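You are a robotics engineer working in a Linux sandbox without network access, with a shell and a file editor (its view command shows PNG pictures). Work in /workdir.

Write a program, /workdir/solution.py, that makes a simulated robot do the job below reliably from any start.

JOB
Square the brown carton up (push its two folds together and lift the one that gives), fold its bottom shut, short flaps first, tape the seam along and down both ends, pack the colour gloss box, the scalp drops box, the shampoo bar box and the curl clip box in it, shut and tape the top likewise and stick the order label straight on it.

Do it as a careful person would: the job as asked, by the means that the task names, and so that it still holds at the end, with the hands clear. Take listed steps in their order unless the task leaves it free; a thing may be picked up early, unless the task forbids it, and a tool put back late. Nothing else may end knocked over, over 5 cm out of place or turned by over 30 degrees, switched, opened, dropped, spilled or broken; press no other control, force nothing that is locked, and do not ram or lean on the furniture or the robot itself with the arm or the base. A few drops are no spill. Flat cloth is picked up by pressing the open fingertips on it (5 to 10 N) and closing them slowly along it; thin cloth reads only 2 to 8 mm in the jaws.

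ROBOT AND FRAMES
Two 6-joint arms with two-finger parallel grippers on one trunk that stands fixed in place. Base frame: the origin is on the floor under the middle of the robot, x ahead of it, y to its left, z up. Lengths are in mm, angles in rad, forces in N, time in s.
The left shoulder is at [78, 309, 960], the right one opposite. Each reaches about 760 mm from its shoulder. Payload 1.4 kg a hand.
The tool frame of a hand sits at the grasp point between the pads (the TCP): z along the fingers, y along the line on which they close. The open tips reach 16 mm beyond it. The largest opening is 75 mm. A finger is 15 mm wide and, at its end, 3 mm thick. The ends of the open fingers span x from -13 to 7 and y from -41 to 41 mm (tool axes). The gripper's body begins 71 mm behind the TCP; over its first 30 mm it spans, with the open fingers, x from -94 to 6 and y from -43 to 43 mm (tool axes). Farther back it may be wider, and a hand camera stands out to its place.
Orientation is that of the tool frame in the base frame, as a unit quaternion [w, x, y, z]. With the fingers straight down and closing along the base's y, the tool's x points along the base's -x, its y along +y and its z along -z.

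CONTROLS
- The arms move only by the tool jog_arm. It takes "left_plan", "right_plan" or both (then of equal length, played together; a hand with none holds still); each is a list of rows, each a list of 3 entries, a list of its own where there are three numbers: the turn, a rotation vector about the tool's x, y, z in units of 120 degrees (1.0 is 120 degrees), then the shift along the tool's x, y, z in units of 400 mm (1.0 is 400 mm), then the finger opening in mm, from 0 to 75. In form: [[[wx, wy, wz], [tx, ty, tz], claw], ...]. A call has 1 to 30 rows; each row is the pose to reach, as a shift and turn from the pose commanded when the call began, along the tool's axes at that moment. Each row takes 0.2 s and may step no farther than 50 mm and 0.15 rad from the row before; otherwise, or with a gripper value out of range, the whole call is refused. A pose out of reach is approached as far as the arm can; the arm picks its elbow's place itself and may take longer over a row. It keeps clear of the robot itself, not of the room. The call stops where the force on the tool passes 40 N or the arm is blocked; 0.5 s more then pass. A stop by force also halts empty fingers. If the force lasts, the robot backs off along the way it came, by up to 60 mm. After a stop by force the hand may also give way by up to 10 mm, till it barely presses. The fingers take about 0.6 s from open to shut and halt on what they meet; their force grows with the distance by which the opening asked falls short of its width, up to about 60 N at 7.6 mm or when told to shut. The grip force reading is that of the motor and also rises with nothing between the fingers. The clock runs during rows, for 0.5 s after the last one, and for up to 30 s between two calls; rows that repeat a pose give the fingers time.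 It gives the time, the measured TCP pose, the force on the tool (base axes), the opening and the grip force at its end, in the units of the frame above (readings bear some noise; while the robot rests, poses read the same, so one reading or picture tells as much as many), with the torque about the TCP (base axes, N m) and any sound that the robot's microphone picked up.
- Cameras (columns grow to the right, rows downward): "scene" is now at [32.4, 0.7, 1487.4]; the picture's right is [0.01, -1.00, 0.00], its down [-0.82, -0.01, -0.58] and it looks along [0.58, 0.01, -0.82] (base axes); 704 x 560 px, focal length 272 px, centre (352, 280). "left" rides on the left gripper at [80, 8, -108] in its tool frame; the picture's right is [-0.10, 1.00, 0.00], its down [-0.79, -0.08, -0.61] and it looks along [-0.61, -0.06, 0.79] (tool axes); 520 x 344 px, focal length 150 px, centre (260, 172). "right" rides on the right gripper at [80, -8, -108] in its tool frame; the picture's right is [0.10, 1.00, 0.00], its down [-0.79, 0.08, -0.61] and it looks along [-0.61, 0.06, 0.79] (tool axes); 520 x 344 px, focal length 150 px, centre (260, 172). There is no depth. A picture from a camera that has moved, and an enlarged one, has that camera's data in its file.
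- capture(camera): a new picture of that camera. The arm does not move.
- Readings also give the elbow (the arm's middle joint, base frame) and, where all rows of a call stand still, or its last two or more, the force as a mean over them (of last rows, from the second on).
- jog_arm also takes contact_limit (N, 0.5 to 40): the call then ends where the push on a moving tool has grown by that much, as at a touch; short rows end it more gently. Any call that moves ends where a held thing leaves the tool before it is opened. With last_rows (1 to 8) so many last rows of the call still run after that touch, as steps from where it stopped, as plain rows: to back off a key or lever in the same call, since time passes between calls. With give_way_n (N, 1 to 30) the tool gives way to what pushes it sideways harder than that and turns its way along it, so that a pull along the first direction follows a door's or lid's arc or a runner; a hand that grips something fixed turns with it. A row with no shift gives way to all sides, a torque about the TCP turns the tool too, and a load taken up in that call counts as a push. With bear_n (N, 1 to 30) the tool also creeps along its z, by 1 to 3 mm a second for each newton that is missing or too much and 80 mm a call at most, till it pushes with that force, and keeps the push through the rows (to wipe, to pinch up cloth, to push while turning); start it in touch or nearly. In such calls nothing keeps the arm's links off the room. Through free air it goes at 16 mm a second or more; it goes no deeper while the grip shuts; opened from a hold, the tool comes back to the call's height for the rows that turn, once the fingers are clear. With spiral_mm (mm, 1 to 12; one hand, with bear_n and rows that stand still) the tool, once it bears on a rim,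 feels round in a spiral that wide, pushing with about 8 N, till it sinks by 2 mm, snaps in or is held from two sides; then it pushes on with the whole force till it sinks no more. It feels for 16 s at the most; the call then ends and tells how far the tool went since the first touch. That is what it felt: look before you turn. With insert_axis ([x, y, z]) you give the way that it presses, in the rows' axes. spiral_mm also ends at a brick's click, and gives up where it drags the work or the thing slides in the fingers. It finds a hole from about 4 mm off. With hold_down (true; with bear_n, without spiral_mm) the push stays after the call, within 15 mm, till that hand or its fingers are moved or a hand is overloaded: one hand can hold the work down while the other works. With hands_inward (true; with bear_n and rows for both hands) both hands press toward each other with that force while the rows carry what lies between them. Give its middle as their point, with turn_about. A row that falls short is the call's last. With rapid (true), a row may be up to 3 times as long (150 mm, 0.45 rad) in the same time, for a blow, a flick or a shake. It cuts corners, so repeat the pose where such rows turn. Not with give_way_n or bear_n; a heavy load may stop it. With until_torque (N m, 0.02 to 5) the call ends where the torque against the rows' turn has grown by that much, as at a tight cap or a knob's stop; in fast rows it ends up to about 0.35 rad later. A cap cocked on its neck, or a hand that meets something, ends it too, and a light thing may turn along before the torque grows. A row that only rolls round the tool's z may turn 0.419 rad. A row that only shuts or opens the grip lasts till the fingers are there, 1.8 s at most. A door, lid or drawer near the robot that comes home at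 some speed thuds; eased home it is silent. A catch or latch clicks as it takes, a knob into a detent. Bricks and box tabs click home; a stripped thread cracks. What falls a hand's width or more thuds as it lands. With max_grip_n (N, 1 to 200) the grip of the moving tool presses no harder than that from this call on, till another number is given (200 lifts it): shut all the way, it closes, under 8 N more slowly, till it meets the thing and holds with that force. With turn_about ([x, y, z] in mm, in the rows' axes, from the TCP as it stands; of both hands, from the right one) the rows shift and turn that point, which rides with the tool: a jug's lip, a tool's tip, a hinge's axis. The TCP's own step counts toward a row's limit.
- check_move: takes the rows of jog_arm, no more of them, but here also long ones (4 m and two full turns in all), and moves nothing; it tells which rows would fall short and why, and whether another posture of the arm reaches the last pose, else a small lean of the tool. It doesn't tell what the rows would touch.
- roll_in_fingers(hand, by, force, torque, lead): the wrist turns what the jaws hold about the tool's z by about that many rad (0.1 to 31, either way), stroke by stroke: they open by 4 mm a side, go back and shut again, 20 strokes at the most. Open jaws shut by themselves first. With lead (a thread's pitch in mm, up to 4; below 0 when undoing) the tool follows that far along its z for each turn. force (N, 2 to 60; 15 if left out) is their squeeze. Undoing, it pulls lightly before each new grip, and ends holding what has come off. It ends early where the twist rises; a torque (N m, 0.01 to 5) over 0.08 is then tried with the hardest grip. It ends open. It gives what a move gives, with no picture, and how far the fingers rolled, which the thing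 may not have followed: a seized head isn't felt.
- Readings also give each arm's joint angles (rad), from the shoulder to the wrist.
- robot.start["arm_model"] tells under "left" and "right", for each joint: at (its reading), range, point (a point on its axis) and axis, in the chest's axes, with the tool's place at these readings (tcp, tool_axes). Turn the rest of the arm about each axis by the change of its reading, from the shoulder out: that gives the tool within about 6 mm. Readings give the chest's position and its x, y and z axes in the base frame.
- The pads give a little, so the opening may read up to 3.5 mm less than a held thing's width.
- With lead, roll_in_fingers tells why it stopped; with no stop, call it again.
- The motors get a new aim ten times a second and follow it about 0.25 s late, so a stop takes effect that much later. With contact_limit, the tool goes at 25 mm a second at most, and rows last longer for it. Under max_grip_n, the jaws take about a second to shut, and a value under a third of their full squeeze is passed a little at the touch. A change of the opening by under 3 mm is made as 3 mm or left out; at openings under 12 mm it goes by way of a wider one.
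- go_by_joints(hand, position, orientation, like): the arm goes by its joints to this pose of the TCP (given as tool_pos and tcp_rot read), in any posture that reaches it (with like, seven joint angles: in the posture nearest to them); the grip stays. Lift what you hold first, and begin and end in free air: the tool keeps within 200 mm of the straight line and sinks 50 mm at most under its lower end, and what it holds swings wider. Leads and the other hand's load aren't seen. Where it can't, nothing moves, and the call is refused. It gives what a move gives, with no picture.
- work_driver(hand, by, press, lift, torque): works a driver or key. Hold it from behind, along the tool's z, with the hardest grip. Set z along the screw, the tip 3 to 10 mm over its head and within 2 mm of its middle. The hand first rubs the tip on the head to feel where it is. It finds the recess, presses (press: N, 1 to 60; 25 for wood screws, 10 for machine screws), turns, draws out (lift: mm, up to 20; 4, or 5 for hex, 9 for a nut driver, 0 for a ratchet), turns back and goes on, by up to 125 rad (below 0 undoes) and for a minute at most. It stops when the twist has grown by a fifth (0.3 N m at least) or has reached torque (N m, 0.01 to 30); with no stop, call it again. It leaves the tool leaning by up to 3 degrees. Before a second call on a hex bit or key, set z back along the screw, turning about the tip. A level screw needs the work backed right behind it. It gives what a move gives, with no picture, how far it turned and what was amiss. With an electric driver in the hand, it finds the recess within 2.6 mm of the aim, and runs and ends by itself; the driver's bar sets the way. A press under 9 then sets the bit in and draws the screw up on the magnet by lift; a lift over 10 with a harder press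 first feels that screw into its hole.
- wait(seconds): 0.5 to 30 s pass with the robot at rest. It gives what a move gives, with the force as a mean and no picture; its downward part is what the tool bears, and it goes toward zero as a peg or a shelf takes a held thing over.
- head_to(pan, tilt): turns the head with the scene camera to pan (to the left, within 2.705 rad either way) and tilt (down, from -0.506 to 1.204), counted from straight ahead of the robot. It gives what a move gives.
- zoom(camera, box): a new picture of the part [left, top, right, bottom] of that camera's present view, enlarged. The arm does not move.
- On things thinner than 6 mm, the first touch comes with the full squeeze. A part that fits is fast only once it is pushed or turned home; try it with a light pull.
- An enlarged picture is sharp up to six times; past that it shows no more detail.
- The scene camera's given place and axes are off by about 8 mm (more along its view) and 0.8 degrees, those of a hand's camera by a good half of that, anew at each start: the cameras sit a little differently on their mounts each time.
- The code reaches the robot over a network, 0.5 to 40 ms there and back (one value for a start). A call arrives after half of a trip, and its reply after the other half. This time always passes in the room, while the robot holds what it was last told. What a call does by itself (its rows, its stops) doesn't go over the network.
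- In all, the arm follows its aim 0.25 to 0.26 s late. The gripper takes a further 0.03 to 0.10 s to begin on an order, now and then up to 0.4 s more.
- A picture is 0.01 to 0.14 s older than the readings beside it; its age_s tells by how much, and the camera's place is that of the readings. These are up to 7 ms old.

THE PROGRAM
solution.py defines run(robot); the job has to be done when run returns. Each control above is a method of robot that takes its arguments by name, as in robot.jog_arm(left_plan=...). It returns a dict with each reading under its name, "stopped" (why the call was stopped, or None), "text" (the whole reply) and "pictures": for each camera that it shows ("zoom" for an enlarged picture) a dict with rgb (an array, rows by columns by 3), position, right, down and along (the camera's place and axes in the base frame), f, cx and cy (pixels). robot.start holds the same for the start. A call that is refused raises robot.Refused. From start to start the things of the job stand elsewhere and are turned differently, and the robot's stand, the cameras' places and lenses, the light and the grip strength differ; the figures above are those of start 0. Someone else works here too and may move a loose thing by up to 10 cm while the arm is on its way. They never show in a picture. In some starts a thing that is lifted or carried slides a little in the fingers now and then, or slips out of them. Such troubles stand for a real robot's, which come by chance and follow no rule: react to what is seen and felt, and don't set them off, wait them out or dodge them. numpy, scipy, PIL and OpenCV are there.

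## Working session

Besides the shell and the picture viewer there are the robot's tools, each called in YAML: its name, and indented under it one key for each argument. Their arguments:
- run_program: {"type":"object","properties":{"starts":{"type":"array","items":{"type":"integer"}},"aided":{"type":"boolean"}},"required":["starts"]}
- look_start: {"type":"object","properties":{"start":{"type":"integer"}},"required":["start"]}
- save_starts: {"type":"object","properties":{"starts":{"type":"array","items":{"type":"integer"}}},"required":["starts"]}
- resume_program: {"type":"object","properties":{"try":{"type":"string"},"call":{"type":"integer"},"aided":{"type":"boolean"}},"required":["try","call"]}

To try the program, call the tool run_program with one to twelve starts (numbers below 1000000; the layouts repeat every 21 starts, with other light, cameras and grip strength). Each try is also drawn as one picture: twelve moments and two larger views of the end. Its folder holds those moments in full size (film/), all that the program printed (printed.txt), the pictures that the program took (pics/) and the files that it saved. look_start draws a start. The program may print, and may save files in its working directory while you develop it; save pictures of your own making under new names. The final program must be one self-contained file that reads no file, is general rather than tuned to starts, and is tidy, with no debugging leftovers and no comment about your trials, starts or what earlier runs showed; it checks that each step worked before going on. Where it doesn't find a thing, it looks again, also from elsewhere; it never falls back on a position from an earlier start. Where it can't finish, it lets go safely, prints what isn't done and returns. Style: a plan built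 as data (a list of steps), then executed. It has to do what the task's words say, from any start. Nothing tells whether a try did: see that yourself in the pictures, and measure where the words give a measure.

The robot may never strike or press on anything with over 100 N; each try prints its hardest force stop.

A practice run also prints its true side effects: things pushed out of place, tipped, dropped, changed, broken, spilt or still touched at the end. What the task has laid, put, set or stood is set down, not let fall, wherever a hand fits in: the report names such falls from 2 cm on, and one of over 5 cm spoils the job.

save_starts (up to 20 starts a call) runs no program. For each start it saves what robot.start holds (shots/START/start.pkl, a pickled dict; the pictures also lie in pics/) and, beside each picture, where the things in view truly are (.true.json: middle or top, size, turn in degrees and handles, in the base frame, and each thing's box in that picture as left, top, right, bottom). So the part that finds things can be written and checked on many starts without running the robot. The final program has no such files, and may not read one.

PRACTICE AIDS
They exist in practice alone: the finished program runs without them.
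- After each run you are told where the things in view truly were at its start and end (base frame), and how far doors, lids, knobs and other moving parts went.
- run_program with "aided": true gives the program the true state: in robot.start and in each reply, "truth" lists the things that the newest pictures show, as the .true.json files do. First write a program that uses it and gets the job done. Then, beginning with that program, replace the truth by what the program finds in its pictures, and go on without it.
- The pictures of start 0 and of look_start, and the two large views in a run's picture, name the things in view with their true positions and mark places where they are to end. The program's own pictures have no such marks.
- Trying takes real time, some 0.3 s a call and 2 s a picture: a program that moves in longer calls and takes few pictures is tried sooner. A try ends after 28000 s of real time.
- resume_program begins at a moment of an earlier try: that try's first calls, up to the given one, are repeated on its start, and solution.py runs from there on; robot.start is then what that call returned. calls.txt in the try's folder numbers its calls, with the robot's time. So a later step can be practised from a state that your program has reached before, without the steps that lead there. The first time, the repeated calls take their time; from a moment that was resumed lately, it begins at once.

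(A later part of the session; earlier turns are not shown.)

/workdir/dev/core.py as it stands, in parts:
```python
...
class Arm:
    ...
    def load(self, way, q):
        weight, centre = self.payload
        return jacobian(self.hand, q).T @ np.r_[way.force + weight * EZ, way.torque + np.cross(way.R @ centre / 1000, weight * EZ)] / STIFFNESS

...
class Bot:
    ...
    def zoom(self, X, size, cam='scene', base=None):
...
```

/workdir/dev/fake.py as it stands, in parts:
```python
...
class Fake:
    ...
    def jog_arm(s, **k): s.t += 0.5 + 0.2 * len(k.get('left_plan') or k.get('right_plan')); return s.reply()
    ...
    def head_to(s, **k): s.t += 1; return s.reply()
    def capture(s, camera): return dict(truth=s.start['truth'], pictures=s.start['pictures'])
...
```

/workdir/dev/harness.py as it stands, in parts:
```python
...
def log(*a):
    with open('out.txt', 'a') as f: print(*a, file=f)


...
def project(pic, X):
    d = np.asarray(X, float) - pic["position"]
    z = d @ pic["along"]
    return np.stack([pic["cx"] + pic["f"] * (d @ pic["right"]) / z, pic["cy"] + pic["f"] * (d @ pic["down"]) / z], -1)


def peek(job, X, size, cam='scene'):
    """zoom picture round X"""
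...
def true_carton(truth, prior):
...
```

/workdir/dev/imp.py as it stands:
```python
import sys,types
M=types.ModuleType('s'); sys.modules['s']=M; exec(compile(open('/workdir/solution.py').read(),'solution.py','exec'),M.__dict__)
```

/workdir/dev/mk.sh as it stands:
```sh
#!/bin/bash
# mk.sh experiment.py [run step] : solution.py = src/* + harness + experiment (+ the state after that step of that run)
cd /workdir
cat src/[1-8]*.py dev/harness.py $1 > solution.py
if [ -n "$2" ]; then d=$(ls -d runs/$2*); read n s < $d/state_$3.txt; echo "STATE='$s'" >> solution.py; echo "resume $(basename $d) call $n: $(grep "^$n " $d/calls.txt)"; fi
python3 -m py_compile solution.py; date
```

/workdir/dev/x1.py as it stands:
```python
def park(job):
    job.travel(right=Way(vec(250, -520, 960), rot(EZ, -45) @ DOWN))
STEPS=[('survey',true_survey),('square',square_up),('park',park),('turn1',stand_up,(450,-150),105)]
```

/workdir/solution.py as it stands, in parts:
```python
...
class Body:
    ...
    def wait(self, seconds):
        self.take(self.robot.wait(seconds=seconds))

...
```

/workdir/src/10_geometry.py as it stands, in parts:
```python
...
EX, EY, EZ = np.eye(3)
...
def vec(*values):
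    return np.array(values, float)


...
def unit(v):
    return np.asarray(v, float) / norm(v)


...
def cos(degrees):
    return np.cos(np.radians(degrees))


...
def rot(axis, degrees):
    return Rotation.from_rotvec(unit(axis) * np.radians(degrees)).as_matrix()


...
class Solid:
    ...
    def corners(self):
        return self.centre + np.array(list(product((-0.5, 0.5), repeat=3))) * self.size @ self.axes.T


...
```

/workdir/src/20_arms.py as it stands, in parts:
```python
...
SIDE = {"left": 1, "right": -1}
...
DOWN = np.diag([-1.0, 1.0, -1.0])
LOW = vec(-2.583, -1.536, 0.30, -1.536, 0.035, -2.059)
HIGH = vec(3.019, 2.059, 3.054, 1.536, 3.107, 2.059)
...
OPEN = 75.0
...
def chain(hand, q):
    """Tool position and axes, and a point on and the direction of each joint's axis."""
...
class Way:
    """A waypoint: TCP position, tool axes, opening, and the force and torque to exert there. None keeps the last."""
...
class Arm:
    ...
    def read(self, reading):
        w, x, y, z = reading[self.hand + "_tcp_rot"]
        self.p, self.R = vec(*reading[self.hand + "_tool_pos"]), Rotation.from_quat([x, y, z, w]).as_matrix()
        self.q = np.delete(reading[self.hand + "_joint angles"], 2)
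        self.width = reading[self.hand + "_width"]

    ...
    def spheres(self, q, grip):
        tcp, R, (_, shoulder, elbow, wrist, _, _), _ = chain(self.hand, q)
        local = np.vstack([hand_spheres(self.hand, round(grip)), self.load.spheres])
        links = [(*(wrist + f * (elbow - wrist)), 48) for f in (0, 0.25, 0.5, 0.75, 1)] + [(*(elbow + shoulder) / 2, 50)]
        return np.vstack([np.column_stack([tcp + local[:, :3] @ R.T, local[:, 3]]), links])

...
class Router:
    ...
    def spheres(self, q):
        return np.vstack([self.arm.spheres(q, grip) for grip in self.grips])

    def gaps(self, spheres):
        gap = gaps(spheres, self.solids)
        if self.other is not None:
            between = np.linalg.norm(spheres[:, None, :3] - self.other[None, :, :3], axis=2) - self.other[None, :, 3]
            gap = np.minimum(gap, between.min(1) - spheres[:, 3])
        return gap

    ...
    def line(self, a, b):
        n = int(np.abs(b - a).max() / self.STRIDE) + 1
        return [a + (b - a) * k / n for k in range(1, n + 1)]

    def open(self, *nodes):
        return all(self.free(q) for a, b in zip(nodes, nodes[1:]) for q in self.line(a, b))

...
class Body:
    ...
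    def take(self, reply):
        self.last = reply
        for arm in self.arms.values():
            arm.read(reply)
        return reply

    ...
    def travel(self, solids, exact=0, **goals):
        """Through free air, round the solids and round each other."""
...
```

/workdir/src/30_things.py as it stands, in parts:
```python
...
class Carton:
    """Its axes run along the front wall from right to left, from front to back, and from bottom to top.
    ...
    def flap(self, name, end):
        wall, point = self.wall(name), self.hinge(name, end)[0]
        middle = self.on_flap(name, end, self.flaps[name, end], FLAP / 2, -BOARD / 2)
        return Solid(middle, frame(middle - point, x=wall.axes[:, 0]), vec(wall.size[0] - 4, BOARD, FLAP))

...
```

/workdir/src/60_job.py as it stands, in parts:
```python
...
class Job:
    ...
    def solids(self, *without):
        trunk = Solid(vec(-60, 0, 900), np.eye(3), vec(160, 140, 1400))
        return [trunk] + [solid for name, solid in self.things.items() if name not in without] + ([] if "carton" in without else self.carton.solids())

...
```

View /workdir/v/a.png

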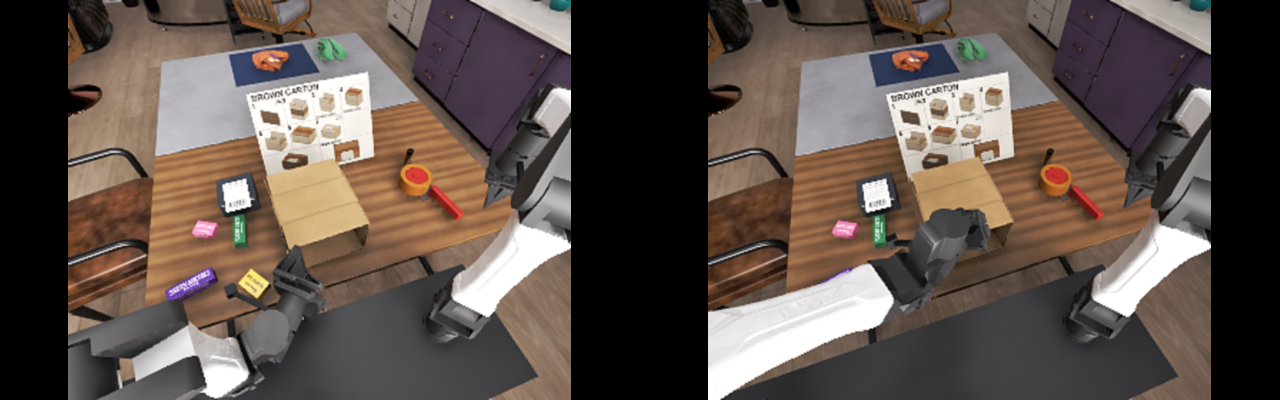

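```bash
cd /workdir && ls runs/029_start12/pics | head -30; cat > /tmp/p.py <<'E'
exec(open('dev/imp.py').read())
from s import *
import json,glob
from PIL import Image, ImageDraw
rows={}
for l in open('/workdir/runs/029_start12/truth.jsonl'):
    d=json.loads(l); rows[d['n']]=d
for n,f in ((34,'045'),(36,'047')):
    pic=json.load(open(f'runs/029_start12/pics/{f}_zoom.json')); print(pic)
    pic={k:np.array(v) for k,v in pic.items()}
    im=Image.open(f'runs/029_start12/pics/{f}_zoom.png').convert('RGB'); D=ImageDraw.Draw(im)
    r=rows[n]['read']; w,x,y,z=r['left_tcp_rot']; R=Rotation.from_quat([x,y,z,w]).as_matrix(); p=np.array(r['left_tool_pos']); g=r['left_width'][0]
    for s in (1,-1):
        u,v=project(pic,p+R@vec(-3,s*(g/2+1.5),16)); D.ellipse([u-3,v-3,u+3,v+3],outline='red' if s>0 else 'cyan'); print(s,p+R@vec(-3,s*(g/2+1.5),16))
    c=Carton(vec(446,-144,818),np.column_stack([EY,EZ,EX]),85.)
    c=true_carton(rows[n]['truth'],c)[0]
    for s in c.solids():
        for q in s.corners():
            u,v=project(pic,q); D.ellipse([u-1,v-1,u+1,v+1],fill='blue')
    im.save(f'v/{n}.png')
E
python3 /tmp/p.py; python3 dev/mont.py v/a.png 2 v/34.png v/36.png; cat dev/mont.py
```

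```text
039_zoom.json
039_zoom.png
045_zoom.json
045_zoom.png
047_zoom.json
047_zoom.png
050_zoom.json
050_zoom.png
052_zoom.json
052_zoom.png
054_zoom.json
054_zoom.png
057_zoom.json
057_zoom.png
059_zoom.json
059_zoom.png
061_zoom.json
061_zoom.png
063_zoom.json
063_zoom.png
067_zoom.json
067_zoom.png
{'position': [29.2, -23.3, 1487.8], 'right': [-0.2961, -0.9552, 0.0], 'down': [-0.7769, 0.2409, -0.5818], 'along': [0.5557, -0.1723, -0.8134], 'f': 903.3, 'cx': 369.5, 'cy': 235.1, 'age_s': 0.016}
1 [ 361.5 -102.2  932.3]
-1 [ 350.6 -102.7  880.6]
{'position': [29.2, -23.3, 1487.8], 'right': [-0.2961, -0.9552, 0.0], 'down': [-0.7769, 0.2408, -0.5818], 'along': [0.5557, -0.1723, -0.8134], 'f': 903.3, 'cx': 369.5, 'cy': 235.1, 'age_s': 0.018}
1 [ 359.7 -100.5  913.3]
-1 [ 353.5 -100.4  885.1]
import sys
from PIL import Image
out=sys.argv[1]; n=int(sys.argv[2]); fs=sys.argv[3:]
ims=[Image.open(f).convert('RGB') for f in fs]
w=max(i.width for i in ims); h=max(i.height for i in ims)
W=Image.new('RGB',(w*n,h*((len(ims)+n-1)//n)))
for j,im in enumerate(ims): W.paste(im,(w*(j%n),h*(j//n)))
W.save(out)
```

View /workdir/v/34.png

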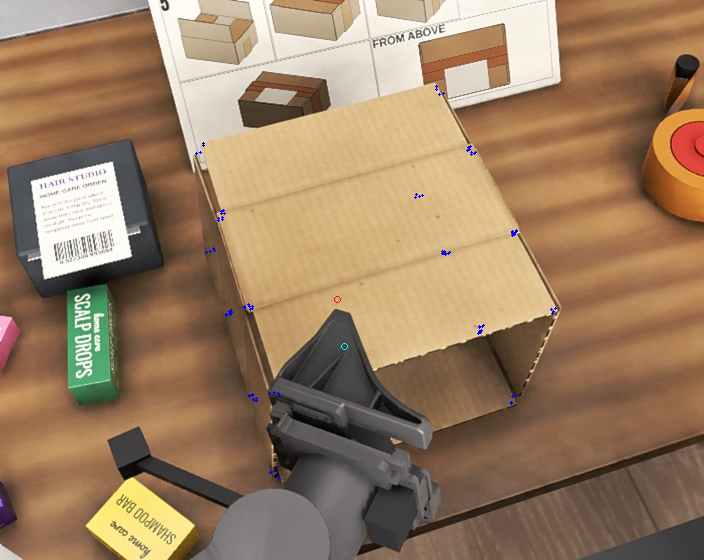

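```bash
cd /workdir && cat > /tmp/t.py <<'E'
def run(robot):
    robot.capture(camera='left')
    robot.zoom(camera='left', box=[170,100,350,220])
    robot.jog_arm(left_plan=[[[0,0,0],[0,0,0],0]]*6)
    r=robot.zoom(camera='left', box=[170,100,350,220])
    print(robot.wait(seconds=0.5)['text'][:600])
E
cp /tmp/t.py solution.py
```

```text
(no output)
```

resume_program:
  try: "029_start12"
  call: 34
  aided: true

```text
start 12: the program ran to its end; ended at 75 s after 5 calls; force stops 0; side effects: none; picture: runs/030_start12/film.png
truly, at the start (base frame, mm): brown carton middle [440.0, -145.0, 742.0], turned -90.0 degrees; colour gloss box middle [359.0, 245.0, 758.0], turned 14.0 degrees; brown carton inside top [398.0, -145.0, 818.0], turned -90.0 degrees; scalp drops box middle [491.0, 96.0, 758.0], turned 84.0 degrees; shampoo bar box middle [310.0, 81.0, 755.0], turned -53.0 degrees; curl clip box middle [533.0, 201.0, 752.0], turned -28.0 degrees; order label middle [590.0, 80.0, 815.0], turned -90.0 degrees; brown carton left bottom flap middle [358.0, -110.0, 748.0], turned to 0.0 degrees (shut 90.0, open 0.0); brown carton front bottom flap middle [354.0, -145.0, 742.0], turned to 0.0 degrees (shut 90.0, open 0.0); brown carton left wall middle [440.0, -110.0, 748.0], turned to 2.0 degrees (shut 90.0, open 0.0); brown carton back bottom flap middle [354.0, -295.0, 751.0], turned to 0.0 degrees (shut 90.0, open 0.0); brown carton left top flap middle [522.0, -110.0, 748.0], turned to 0.0 degrees (shut 90.0, open 0.0); brown carton front top flap middle [526.0, -145.0, 742.0], turned to 0.0 degrees (shut 90.0, open 0.0); brown carton back wall middle [440.0, -295.0, 751.0], turned to 178.0 degrees (shut 90.0, open 0.0); brown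 carton back top flap middle [526.0, -295.0, 751.0], turned to 0.0 degrees (shut 90.0, open 0.0); label feeder middle [616.0, 80.0, 777.0], turned -90.0 degrees
truly, at the end (base frame, mm): brown carton middle [446.0, -138.0, 742.0], turned -89.0 degrees; colour gloss box middle [359.0, 245.0, 758.0], turned 14.0 degrees; scalp drops box middle [491.0, 96.0, 758.0], turned 84.0 degrees; shampoo bar box middle [310.0, 81.0, 755.0], turned -53.0 degrees; curl clip box middle [533.0, 201.0, 752.0], turned -28.0 degrees; order label middle [590.0, 80.0, 815.0], turned -90.0 degrees; brown carton back bottom flap middle [360.0, -152.0, 894.0], turned to 1.3 degrees (shut 90.0, open 0.0); brown carton left bottom flap middle [361.0, -34.0, 819.0], turned to -0.0 degrees (shut 90.0, open 0.0); brown carton back wall middle [446.0, -150.0, 895.0], turned to 95.0 degrees (shut 90.0, open 0.0); brown carton left wall middle [444.0, -32.0, 819.0], turned to 85.0 degrees (shut 90.0, open 0.0); brown carton front bottom flap middle [360.0, -139.0, 742.0], turned to 0.0 degrees (shut 90.0, open 0.0); brown carton right bottom flap middle [366.0, -257.0, 818.0], turned to 0.3 degrees (shut 90.0, open 0.0); brown carton back top flap middle [533.0, -148.0, 896.0], turned to -1.2 degrees (shut 90.0, open 0.0); brown carton right wall middle [449.0, -256.0, 818.0], turned to 85.0 degrees (shut 90.0, open 0.0); brown carton left top flap middle [526.0, -29.0, 819.0], turned to -1.5 degrees (shut 90.0, open 0.0); brown carton right top flap middle [531.0, -254.0, 818.0], turned to -0.0 degrees (shut 90.0, open 0.0)
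truly, parts that move: brown carton left bottom flap turns from 90 (shut) to 0 (open) degrees: 0 at the start, 0 to 0 on the way, -0 at the end; brown carton front bottom flap turns from 90 (shut) to 0 (open) degrees: 0 at the start, 0 to 0 on the way, 0 at the end; brown carton left wall turns from 90 (shut) to 0 (open) degrees: 2 at the start, 2 to 90.6 on the way, 85 at the end; brown carton back bottom flap turns from 90 (shut) to 0 (open) degrees: 0 at the start, 0 to 1.3 on the way, 1.3 at the end; brown carton left top flap turns from 90 (shut) to 0 (open) degrees: 0 at the start, -1.5 to 0 on the way, -1.5 at the end; brown carton front top flap turns from 90 (shut) to 0 (open) degrees: 0 at the start, 0 to 0 on the way, 0 at the end; brown carton back wall turns from 90 (shut) to 0 (open) degrees: 178 at the start, 89.4 to 178 on the way, 95 at the end; brown carton back top flap turns from 90 (shut) to 0 (open) degrees: 0 at the start, -1.2 to 0 on the way, -1.2 at the end
t: 75.1
left_tool_pos: [347.0, -87.6, 906.2]
left_tcp_rot: [0.615, 0.673, 0.351, 0.213]
left_force: [1.3, -5.6, -6.2]
left_mean force: [1.47, -5.16, -6.69]
left_torque: [-0.21, -0.04, -0.07]
left_width: 0.0
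left_grasp_force: 45.8
left_joint angles: [1.147, 0.574, 0.0, 2.398, -1.236, 1.957, -1.361]
left_elbow: [127.1, 151.0, 1182.0]
right_tool_pos: [250.6, -521.5, 961.2]
right_tcp_rot: [0.002, 0.384, 0.924, -0.003]
right_force: [4.3, -4.1, 1.4]
right_mean force: [4.6, -4.54, 0.64]
right_torque: [0.01, -0.19, 0.08]
right_width: 0.0
right_grasp_force: 41.3
right_joint angles: [-0.85, 0.241, 0.0,
```

```bash
cd /workdir && d=$(ls -d runs/*/ | tail -1); ls $d/pics; python3 dev/mont.py v/a.png 3 $(ls $d/pics/*.png | tail -3)
```

```text
047_zoom.json
047_zoom.png
048_left.json
048_left.png
049_zoom.json
049_zoom.png
052_zoom.json
052_zoom.png
```

View /workdir/v/a.png

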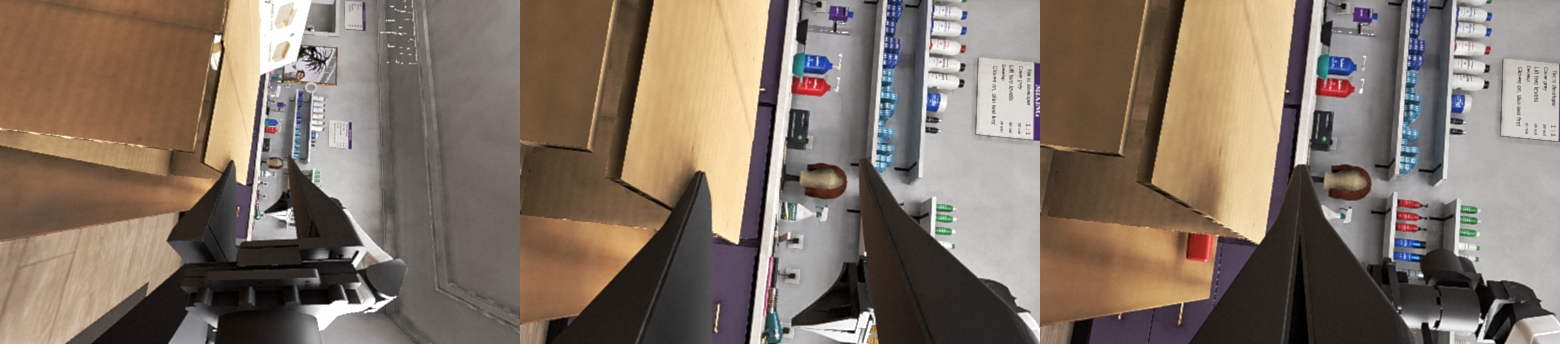

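```bash
cd /workdir && cat > /tmp/p.py <<'E'
exec(open('dev/imp.py').read())
from s import *
import json,glob
from PIL import Image, ImageDraw
rows={}
for l in open('/workdir/runs/029_start12/truth.jsonl'):
    d=json.loads(l); rows[d['n']]=d
c=Carton(vec(446,-144,818),np.column_stack([EY,EZ,EX]),85.)
c=true_carton(rows[34]['truth'],c)[0]
f='runs/030_start12/pics/048_left'
pic=json.load(open(f+'.json')); print(pic)
pic={k:np.array(v) for k,v in pic.items()}
im=Image.open(f+'.png').convert('RGB').resize((1560,1032),Image.LANCZOS); D=ImageDraw.Draw(im)
for s in c.solids():
    q=s.corners(); uv=project(pic,q)*3
    for i in range(8):
        for j in range(i):
            if bin(i^j).count('1')==1 and (q[i]-pic['position'])@pic['along']>10 and (q[j]-pic['position'])@pic['along']>10: D.line([*uv[i],*uv[j]],fill='cyan')
im.save('v/a.png')
for k in (('back',-1),('left',-1),('back',1),('left',1)): print(k,c.flap(*k).corners())
E
python3 /tmp/p.py
```

```text
Traceback (most recent call last):
  File "/tmp/p.py", line 8, in <module>
    c=Carton(vec(446,-144,818),np.column_stack([EY,EZ,EX]),85.)
      ^^^^^^
NameError: name 'Carton' is not defined
```

View /workdir/v/a.png

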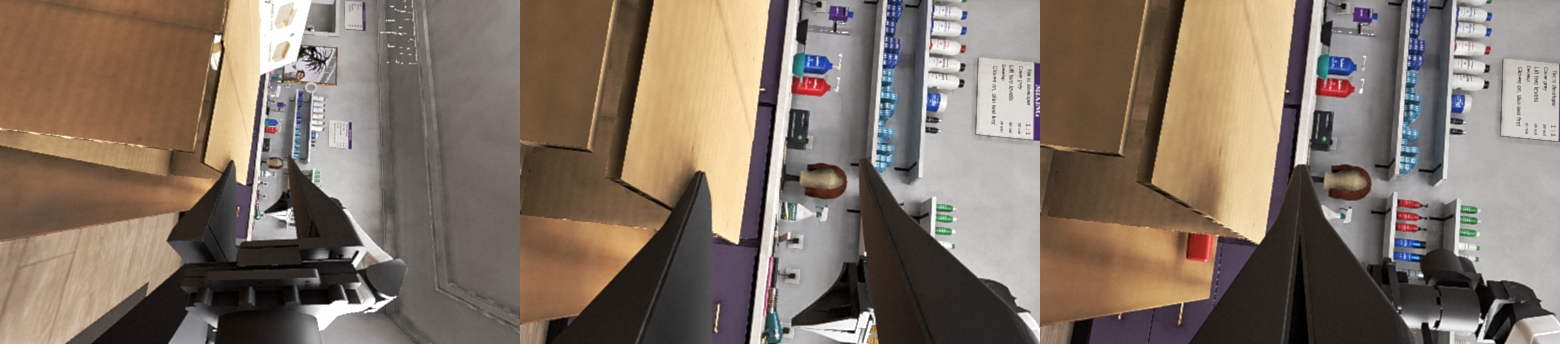

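```bash
cd /workdir && cat dev/imp.py; dev/mk.sh dev/x1.py; python3 /tmp/p.py
```

```text
import sys,types
M=types.ModuleType('s'); sys.modules['s']=M; exec(compile(open('/workdir/solution.py').read(),'solution.py','exec'),M.__dict__)
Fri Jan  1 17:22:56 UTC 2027
{'position': [323.3, 42.9, 920.6], 'right': [0.1425, -0.062, 0.9879], 'down': [-0.9785, -0.1595, 0.1312], 'along': [0.1494, -0.9853, -0.0833], 'f': 150.1, 'cx': 260.0, 'cy': 172.0, 'age_s': 0.022}
('back', -1) [[ 395.9  -43.5  893.2]
 [ 320.   -45.2  891.5]
 [ 395.8  -43.5  896.7]
 [ 319.9  -45.2  895. ]
 [ 400.7 -259.5  893.3]
 [ 324.8 -261.2  891.5]
 [ 400.6 -259.5  896.8]
 [ 324.7 -261.2  895. ]]
('left', -1) [[399.6 -28.6 745.8]
 [323.6 -30.3 745.8]
 [399.5 -25.1 746.1]
 [323.5 -26.8 746.1]
 [399.8 -41.3 891.3]
 [323.8 -43.  891.2]
 [399.8 -37.8 891.6]
 [323.8 -39.5 891.5]]
('back', 1) [[ 491.8  -41.4  896.8]
 [ 567.8  -39.7  898.4]
 [ 491.9  -41.4  893.3]
 [ 567.9  -39.7  894.9]
 [ 496.6 -257.4  896.8]
 [ 572.6 -255.7  898.4]
 [ 496.7 -257.3  893.3]
 [ 572.7 -255.7  894.9]]
('left', 1) [[487.4 -23.1 746.1]
 [563.3 -19.4 746.3]
 [487.6 -26.6 745.8]
 [563.5 -22.9 746. ]
 [487.7 -35.8 891.6]
 [563.6 -32.2 891.7]
 [487.9 -39.3 891.3]
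 [563.8 -35.6 891.4]]
```

View /workdir/v/a.png

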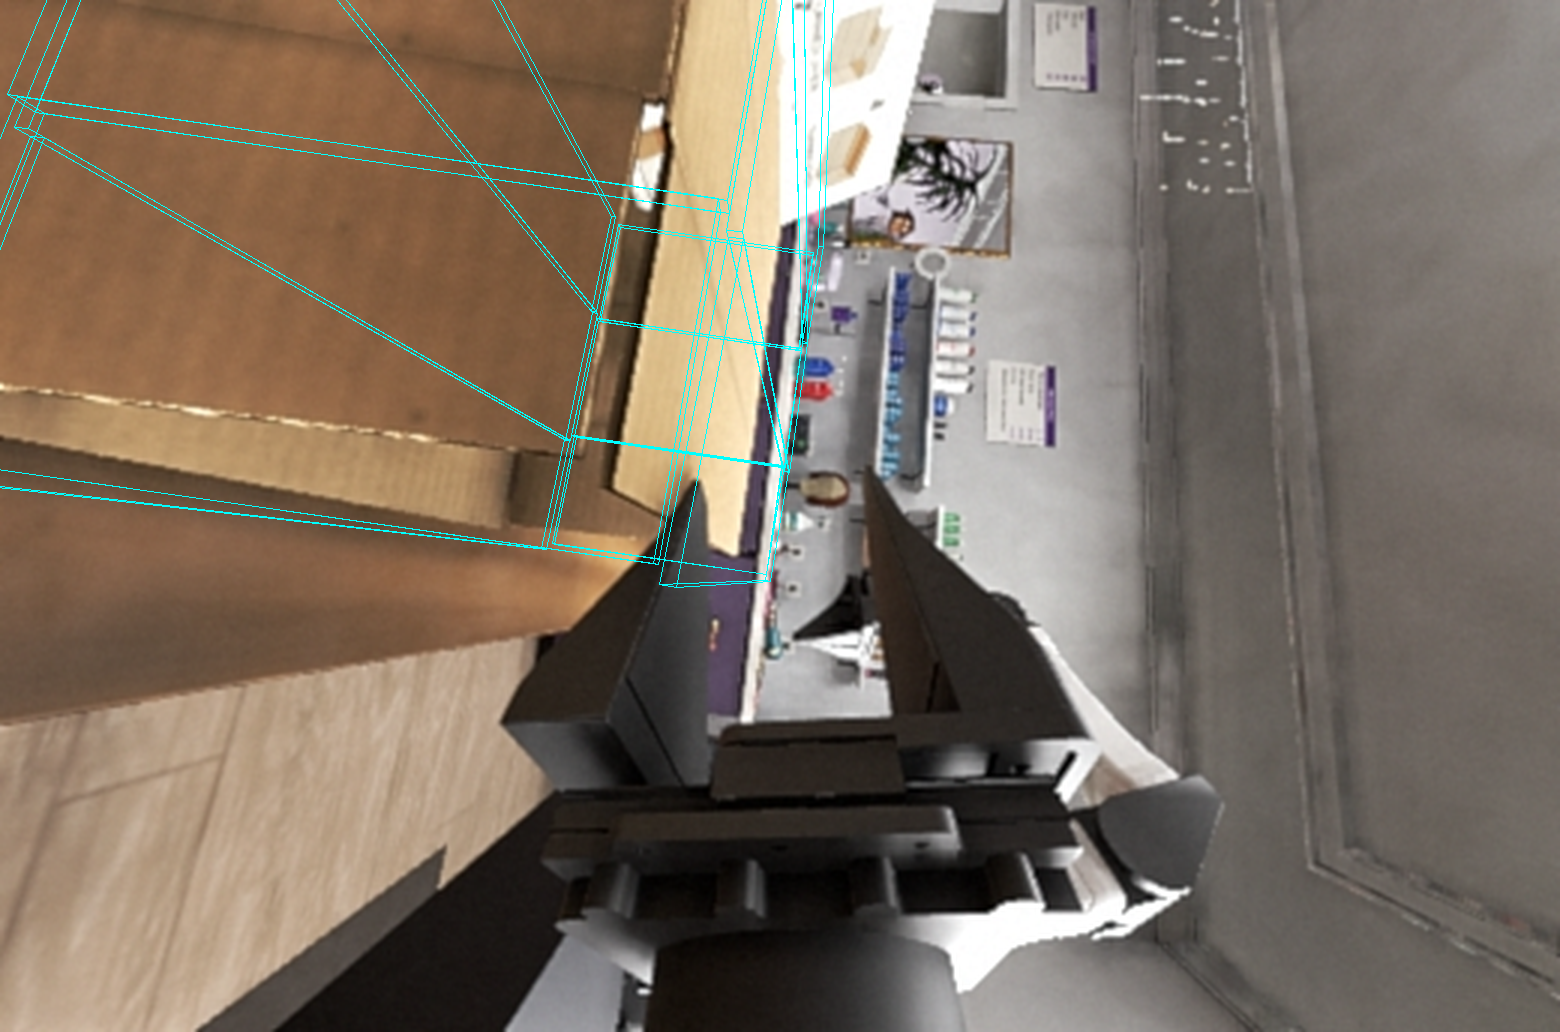

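```bash
cd /workdir && python3 - <<'E'
from PIL import Image
W=Image.new('RGB',(5*352,4*280))
for k in range(20):
    W.paste(Image.open(f'shots/{k}/pics/000_scene.png').convert('RGB').resize((352,280),Image.LANCZOS),(352*(k%5),280*(k//5)))
W.save('v/a.png')
E
python3 -c "
import json
d=json.load(open('/workdir/shots/12/pics/000_left.true.json')); print(json.dumps(d)[:900])
import pickle
s=pickle.load(open('/workdir/shots/12/start.pkl','rb')); print(s.keys()); print(s['arm_model']['left'])
"
```

```text
{"time_s": 0.0, "things": [{"name": "brown carton", "centre": [440.0, -145.0, 742.0], "size": [220.0, 96.0, 4.0], "yaw": -90.0, "tilt": 0, "foot_top_z": [740.0, 743.0], "box": [6, 164, 52, 193]}, {"name": "colour gloss box", "centre": [359.0, 245.0, 758.0], "size": [36.0, 125.0, 36.0], "yaw": 14.0, "tilt": 0, "foot_top_z": [740.0, 776.0], "box": [75, 116, 150, 160]}, {"name": "brown carton inside", "top": [398.0, -145.0, 818.0], "size": [208.0, 138.0], "yaw": -90.0}, {"name": "scalp drops box", "centre": [491.0, 96.0, 758.0], "size": [36.0, 100.0, 36.0], "yaw": 84.0, "tilt": 0, "foot_top_z": [740.0, 776.0], "box": [67, 172, 119, 208]}, {"name": "shampoo bar box", "centre": [310.0, 81.0, 755.0], "size": [50.0, 70.0, 30.0], "yaw": -53.0, "tilt": 0, "foot_top_z": [740.0, 770.0], "box": [0, 105, 44, 150]}, {"name": "curl clip box", "centre": [533.0, 201.0, 752.0], "size": [45.0, 65.0, 25.0],
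dict_keys(['stopped', 'text', 't', 'left_tool_pos', 'left_tcp_rot', 'left_force', 'left_torque', 'left_width', 'left_grasp_force', 'left_joint angles', 'left_elbow', 'right_tool_pos', 'right_tcp_rot', 'right_force', 'right_torque', 'right_width', 'right_grasp_force', 'right_joint angles', 'right_elbow', 'chest position', 'chest axes', 'head pan, tilt', 'pictures', 'arm_model'])
{'at': [-0.6182, 0.41155, 0.0, 1.4289, 1.27741, 1.56731, -0.60441], 'range': [[-2.58309, 3.01942], [-1.53589, 2.05949], [0.0, 0.0], [0.03491, 3.05433], [-1.53589, 1.53589], [0.03491, 3.10669], [-2.05949, 2.05949]], 'point': [[60.0, 300.0, -40.9], [76.3, 311.6, 0.0], [76.3, 311.6, 0.0], [162.4, 372.8, 242.0], [367.9, 518.9, 234.5], [401.4, 542.8, 161.5], [370.0, 520.3, 125.3]], 'axis': [[0.0, 0.0, -1.0], [-0.5795, 0.815, 0.0], [0.0, 0.0, 0.0], [-0.5795, 0.815, 0.0], [-0.5795, 0.815, 0.0], [0.8147, 0.5793, 0.0237], [-0.0213, -0.0109, 0.9997]], 'slides': [False, False, False, False, False, False, False], 'tcp': [328.8, 521.1, -6.6], 'tool_axes': [[-0.9997, -0.0135, -0.0215], [-0.0137, 0.9999, 0.0106], [0.0213, 0.0109, -0.9997]]}
```

View /workdir/v/a.png

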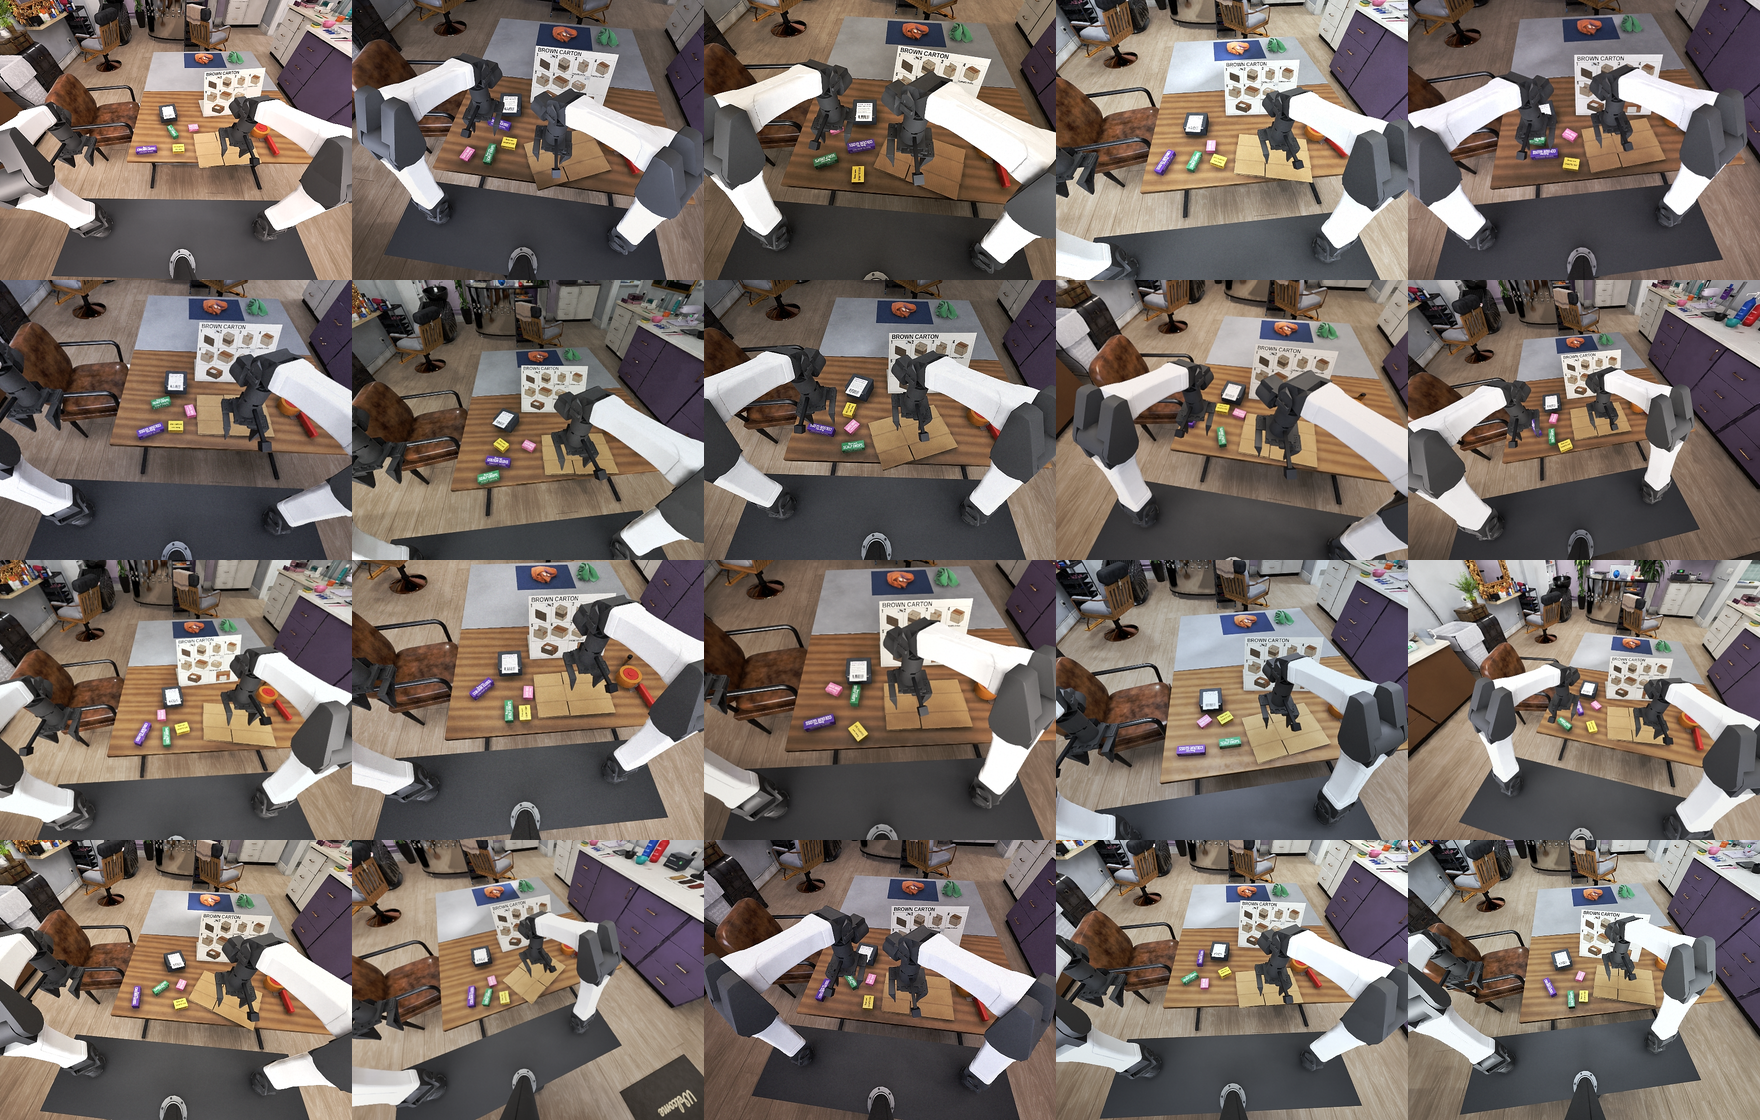

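```bash
cd /workdir && cat > dev/x3.py <<'E'
def gather(job):
    robot=job.body.robot; body=job.body
    park={'left':Way(vec(150,600,980),rot(EZ,60)@DOWN,OPEN),'right':Way(vec(150,-600,980),rot(EZ,-60)@DOWN,OPEN)}
    job.travel(**park)
    for pan,tilt in ((0,0.95),(-0.45,0.8),(-0.2,0.95)):
        body.take(robot.head_to(pan=pan,tilt=tilt)); job._scene=None
        peek(job,vec(540,-150,760),900)
    peek(job,vec(450,130,760),500); peek(job,vec(680,-220,850),560); peek(job,vec(440,-220,750),500)
    rng=np.random.default_rng(1)
    for hand in SIDE:
        arm=body.arms[hand]; qs=[]
        while len(qs)<26:
            q=rng.uniform(np.maximum(LOW,[-1,-1,0,-2,0,-3])+0.15,np.minimum(HIGH,1.4*np.ones(6)+[0,0,3,3,3,3])-0.15)
            p,R=chain(hand,q)[:2]
            if not(200<p[0]<600 and -350<p[1]*SIDE[hand]<450 and 790<p[2]<1080): continue
            cam=p+R@vec(80,8*SIDE[hand],-108); look=R@vec(-0.61,-0.06*SIDE[hand],0.79)
            if look@unit(vec(560,-100,790)-cam)<cos(32): continue
            if gaps(arm.spheres(q,75),job.solids()).min()<45: continue
            qs.append(q)
        while qs:
            k=int(np.argmin([np.abs(q-arm.q).max() for q in qs])); q=qs.pop(k)
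            try: job.travel(**{hand:Way(*chain(hand,q)[:2],OPEN)})
            except Failed as e: log('skip',e); continue
            body.wait(0.6)
            robot.capture(camera=hand)
        job.travel(**{hand:park[hand]})
STEPS=[('survey',true_survey),('gather',gather)]
E
dev/mk.sh dev/x3.py; time python3 dev/fake.py 12 | tail
```

```text
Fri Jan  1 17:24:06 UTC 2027
{'brown carton': ([440.0, -145.0, 742.0], [220.0, 96.0, 4.0], -90.0), 'colour gloss box': ([359.0, 245.0, 758.0], [36.0, 125.0, 36.0], 14.0), 'scalp drops box': ([491.0, 96.0, 758.0], [36.0, 100.0, 36.0], 84.0), 'shampoo bar box': ([310.0, 81.0, 755.0], [50.0, 70.0, 30.0], -53.0), 'curl clip box': ([533.0, 201.0, 752.0], [45.0, 65.0, 25.0], -28.0), 'order label': ([590.0, 80.0, 815.0], [76.0, 114.0, 0.0], -90.0), 'label feeder': ([616.0, 80.0, 777.0], [120.0, 118.0, 75.0], -90.0)}
== survey done #3 t=5.5 cpu=0.1
== gather done #168 t=229.3 cpu=1.0

real	0m1.463s
user	0m1.571s
sys	0m0.046s
```

run_program:
  starts: [12]
  aided: true

```text
start 12: the program ran to its end; ended at 246 s after 169 calls; force stops 0; side effects: none; picture: runs/031_start12/film.png
truly, at the start (base frame, mm): brown carton middle [440.0, -145.0, 742.0], turned -90.0 degrees; colour gloss box middle [359.0, 245.0, 758.0], turned 14.0 degrees; brown carton inside top [398.0, -145.0, 818.0], turned -90.0 degrees; scalp drops box middle [491.0, 96.0, 758.0], turned 84.0 degrees; shampoo bar box middle [310.0, 81.0, 755.0], turned -53.0 degrees; curl clip box middle [533.0, 201.0, 752.0], turned -28.0 degrees; order label middle [590.0, 80.0, 815.0], turned -90.0 degrees; brown carton left bottom flap middle [358.0, -110.0, 748.0], turned to 0.0 degrees (shut 90.0, open 0.0); brown carton front bottom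 flap middle [354.0, -145.0, 742.0], turned to 0.0 degrees (shut 90.0, open 0.0); brown carton left wall middle [440.0, -110.0, 748.0], turned to 2.0 degrees (shut 90.0, open 0.0); brown carton back bottom flap middle [354.0, -295.0, 751.0], turned to 0.0 degrees (shut 90.0, open 0.0); brown carton left top flap middle [522.0, -110.0, 748.0], turned to 0.0 degrees (shut 90.0, open 0.0); brown carton front top flap middle [526.0, -145.0, 742.0], turned to 0.0 degrees (shut 90.0, open 0.0); brown carton back wall middle [440.0, -295.0, 751.0], turned to 178.0 degrees (shut 90.0, open 0.0); brown carton back top flap middle [526.0, -295.0, 751.0], turned to 0.0 degrees (shut 90.0, open 0.0); label feeder middle [616.0, 80.0, 777.0], turned -90.0 degrees
truly, at the end (base frame, mm): brown carton middle [440.0, -145.0, 742.0], turned -90.0 degrees; colour gloss box middle [359.0, 245.0, 758.0], turned 14.0 degrees; brown carton inside top [398.0, -145.0, 818.0], turned -90.0 degrees; scalp drops box middle [491.0, 96.0, 758.0], turned 84.0 degrees; shampoo bar box middle [310.0, 81.0, 755.0], turned -53.0 degrees; curl clip box middle [533.0, 201.0, 752.0], turned -28.0 degrees; order label middle [590.0, 80.0, 815.0], turned -90.0 degrees; brown carton left top flap middle [522.0, -110.0, 748.0], turned to 0.0 degrees (shut 90.0, open 0.0); brown carton front top flap middle [526.0, -145.0, 742.0], turned to 0.0 degrees (shut 90.0, open 0.0); brown carton left wall middle [440.0, -110.0, 748.0], turned to 2.0 degrees (shut 90.0, open 0.0); brown carton left bottom flap middle [358.0, -110.0, 748.0], turned to 0.0 degrees (shut 90.0, open 0.0); brown carton front bottom flap middle [354.0, -145.0, 742.0], turned to 0.0 degrees (shut 90.0, open 0.0); brown carton back top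 flap middle [526.0, -295.0, 751.0], turned to 0.0 degrees (shut 90.0, open 0.0); brown carton back wall middle [440.0, -295.0, 751.0], turned to 178.0 degrees (shut 90.0, open 0.0); brown carton back bottom flap middle [354.0, -295.0, 751.0], turned to 0.0 degrees (shut 90.0, open 0.0); label feeder middle [616.0, 80.0, 777.0], turned -90.0 degrees
truly, parts that move: brown carton left bottom flap turns from 90 (shut) to 0 (open) degrees: 0 at the start, 0 to 0 on the way, 0 at the end; brown carton front bottom flap turns from 90 (shut) to 0 (open) degrees: 0 at the start, 0 to 0 on the way, 0 at the end; brown carton left wall turns from 90 (shut) to 0 (open) degrees: 2 at the start, 2 to 2 on the way, 2 at the end; brown carton back bottom flap turns from 90 (shut) to 0 (open) degrees: 0 at the start, 0 to 0 on the way, 0 at the end; brown carton left top flap turns from 90 (shut) to 0 (open) degrees: 0 at the start, 0 to 0 on the way, 0 at the end; brown carton front top flap turns from 90 (shut) to 0 (open) degrees: 0 at the start, 0 to 0 on the way, 0 at the end; brown carton back wall turns from 90 (shut) to 0 (open) degrees: 178 at the start, 178 to 178 on the way, 178 at the end; brown carton back top flap turns from 90 (shut) to 0 (open) degrees: 0 at the start, 0 to 0 on the way, 0 at the end
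failed in gather
```

```bash
cd /workdir; cat runs/031_start12/out.txt | tail -20; ls runs/031_start12/pics/*.png | wc -l; python3 - <<'E'
from PIL import Image, ImageDraw
import glob
fs=[f for f in sorted(glob.glob('/workdir/runs/031_start12/pics/*.png')) if 'left' in f or 'right' in f][2:]
print(len(fs))
W=Image.new('RGB',(7*260,8*172))
for k,f in enumerate(fs[:56]):
    im=Image.open(f).convert('RGB').resize((260,172),Image.LANCZOS); ImageDraw.Draw(im).text((3,3),f.split('/')[-1][:-4],fill=(0,255,255))
    W.paste(im,(260*(k%7),172*(k//7)))
W.save('/workdir/v/a.png')
E
```

```text
skip an arm was held up on its way
skip an arm was held up on its way
skip an arm was held up on its way
Traceback (most recent call last):
  File "solution.py", line 816, in run
    step(job, *args)
    ~~~~^^^^^^^^^^^^
  File "solution.py", line 872, in gather
    job.travel(**{hand:park[hand]})
    ~~~~~~~~~~^^^^^^^^^^^^^^^^^^^^^
  File "solution.py", line 571, in travel
    self.body.travel(self.solids(*without), exact, **goals)
    ~~~~~~~~~~~~~~~~^^^^^^^^^^^^^^^^^^^^^^^^^^^^^^^^^^^^^^^
  File "solution.py", line 468, in travel
    self.follow({h: paths[h]}, goals, exact)
    ~~~~~~~~~~~^^^^^^^^^^^^^^^^^^^^^^^^^^^^^
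  File "solution.py", line 447, in follow
    raise Failed("an arm was held up on its way")
<run_path>.Failed: an arm was held up on its way

61
48
```

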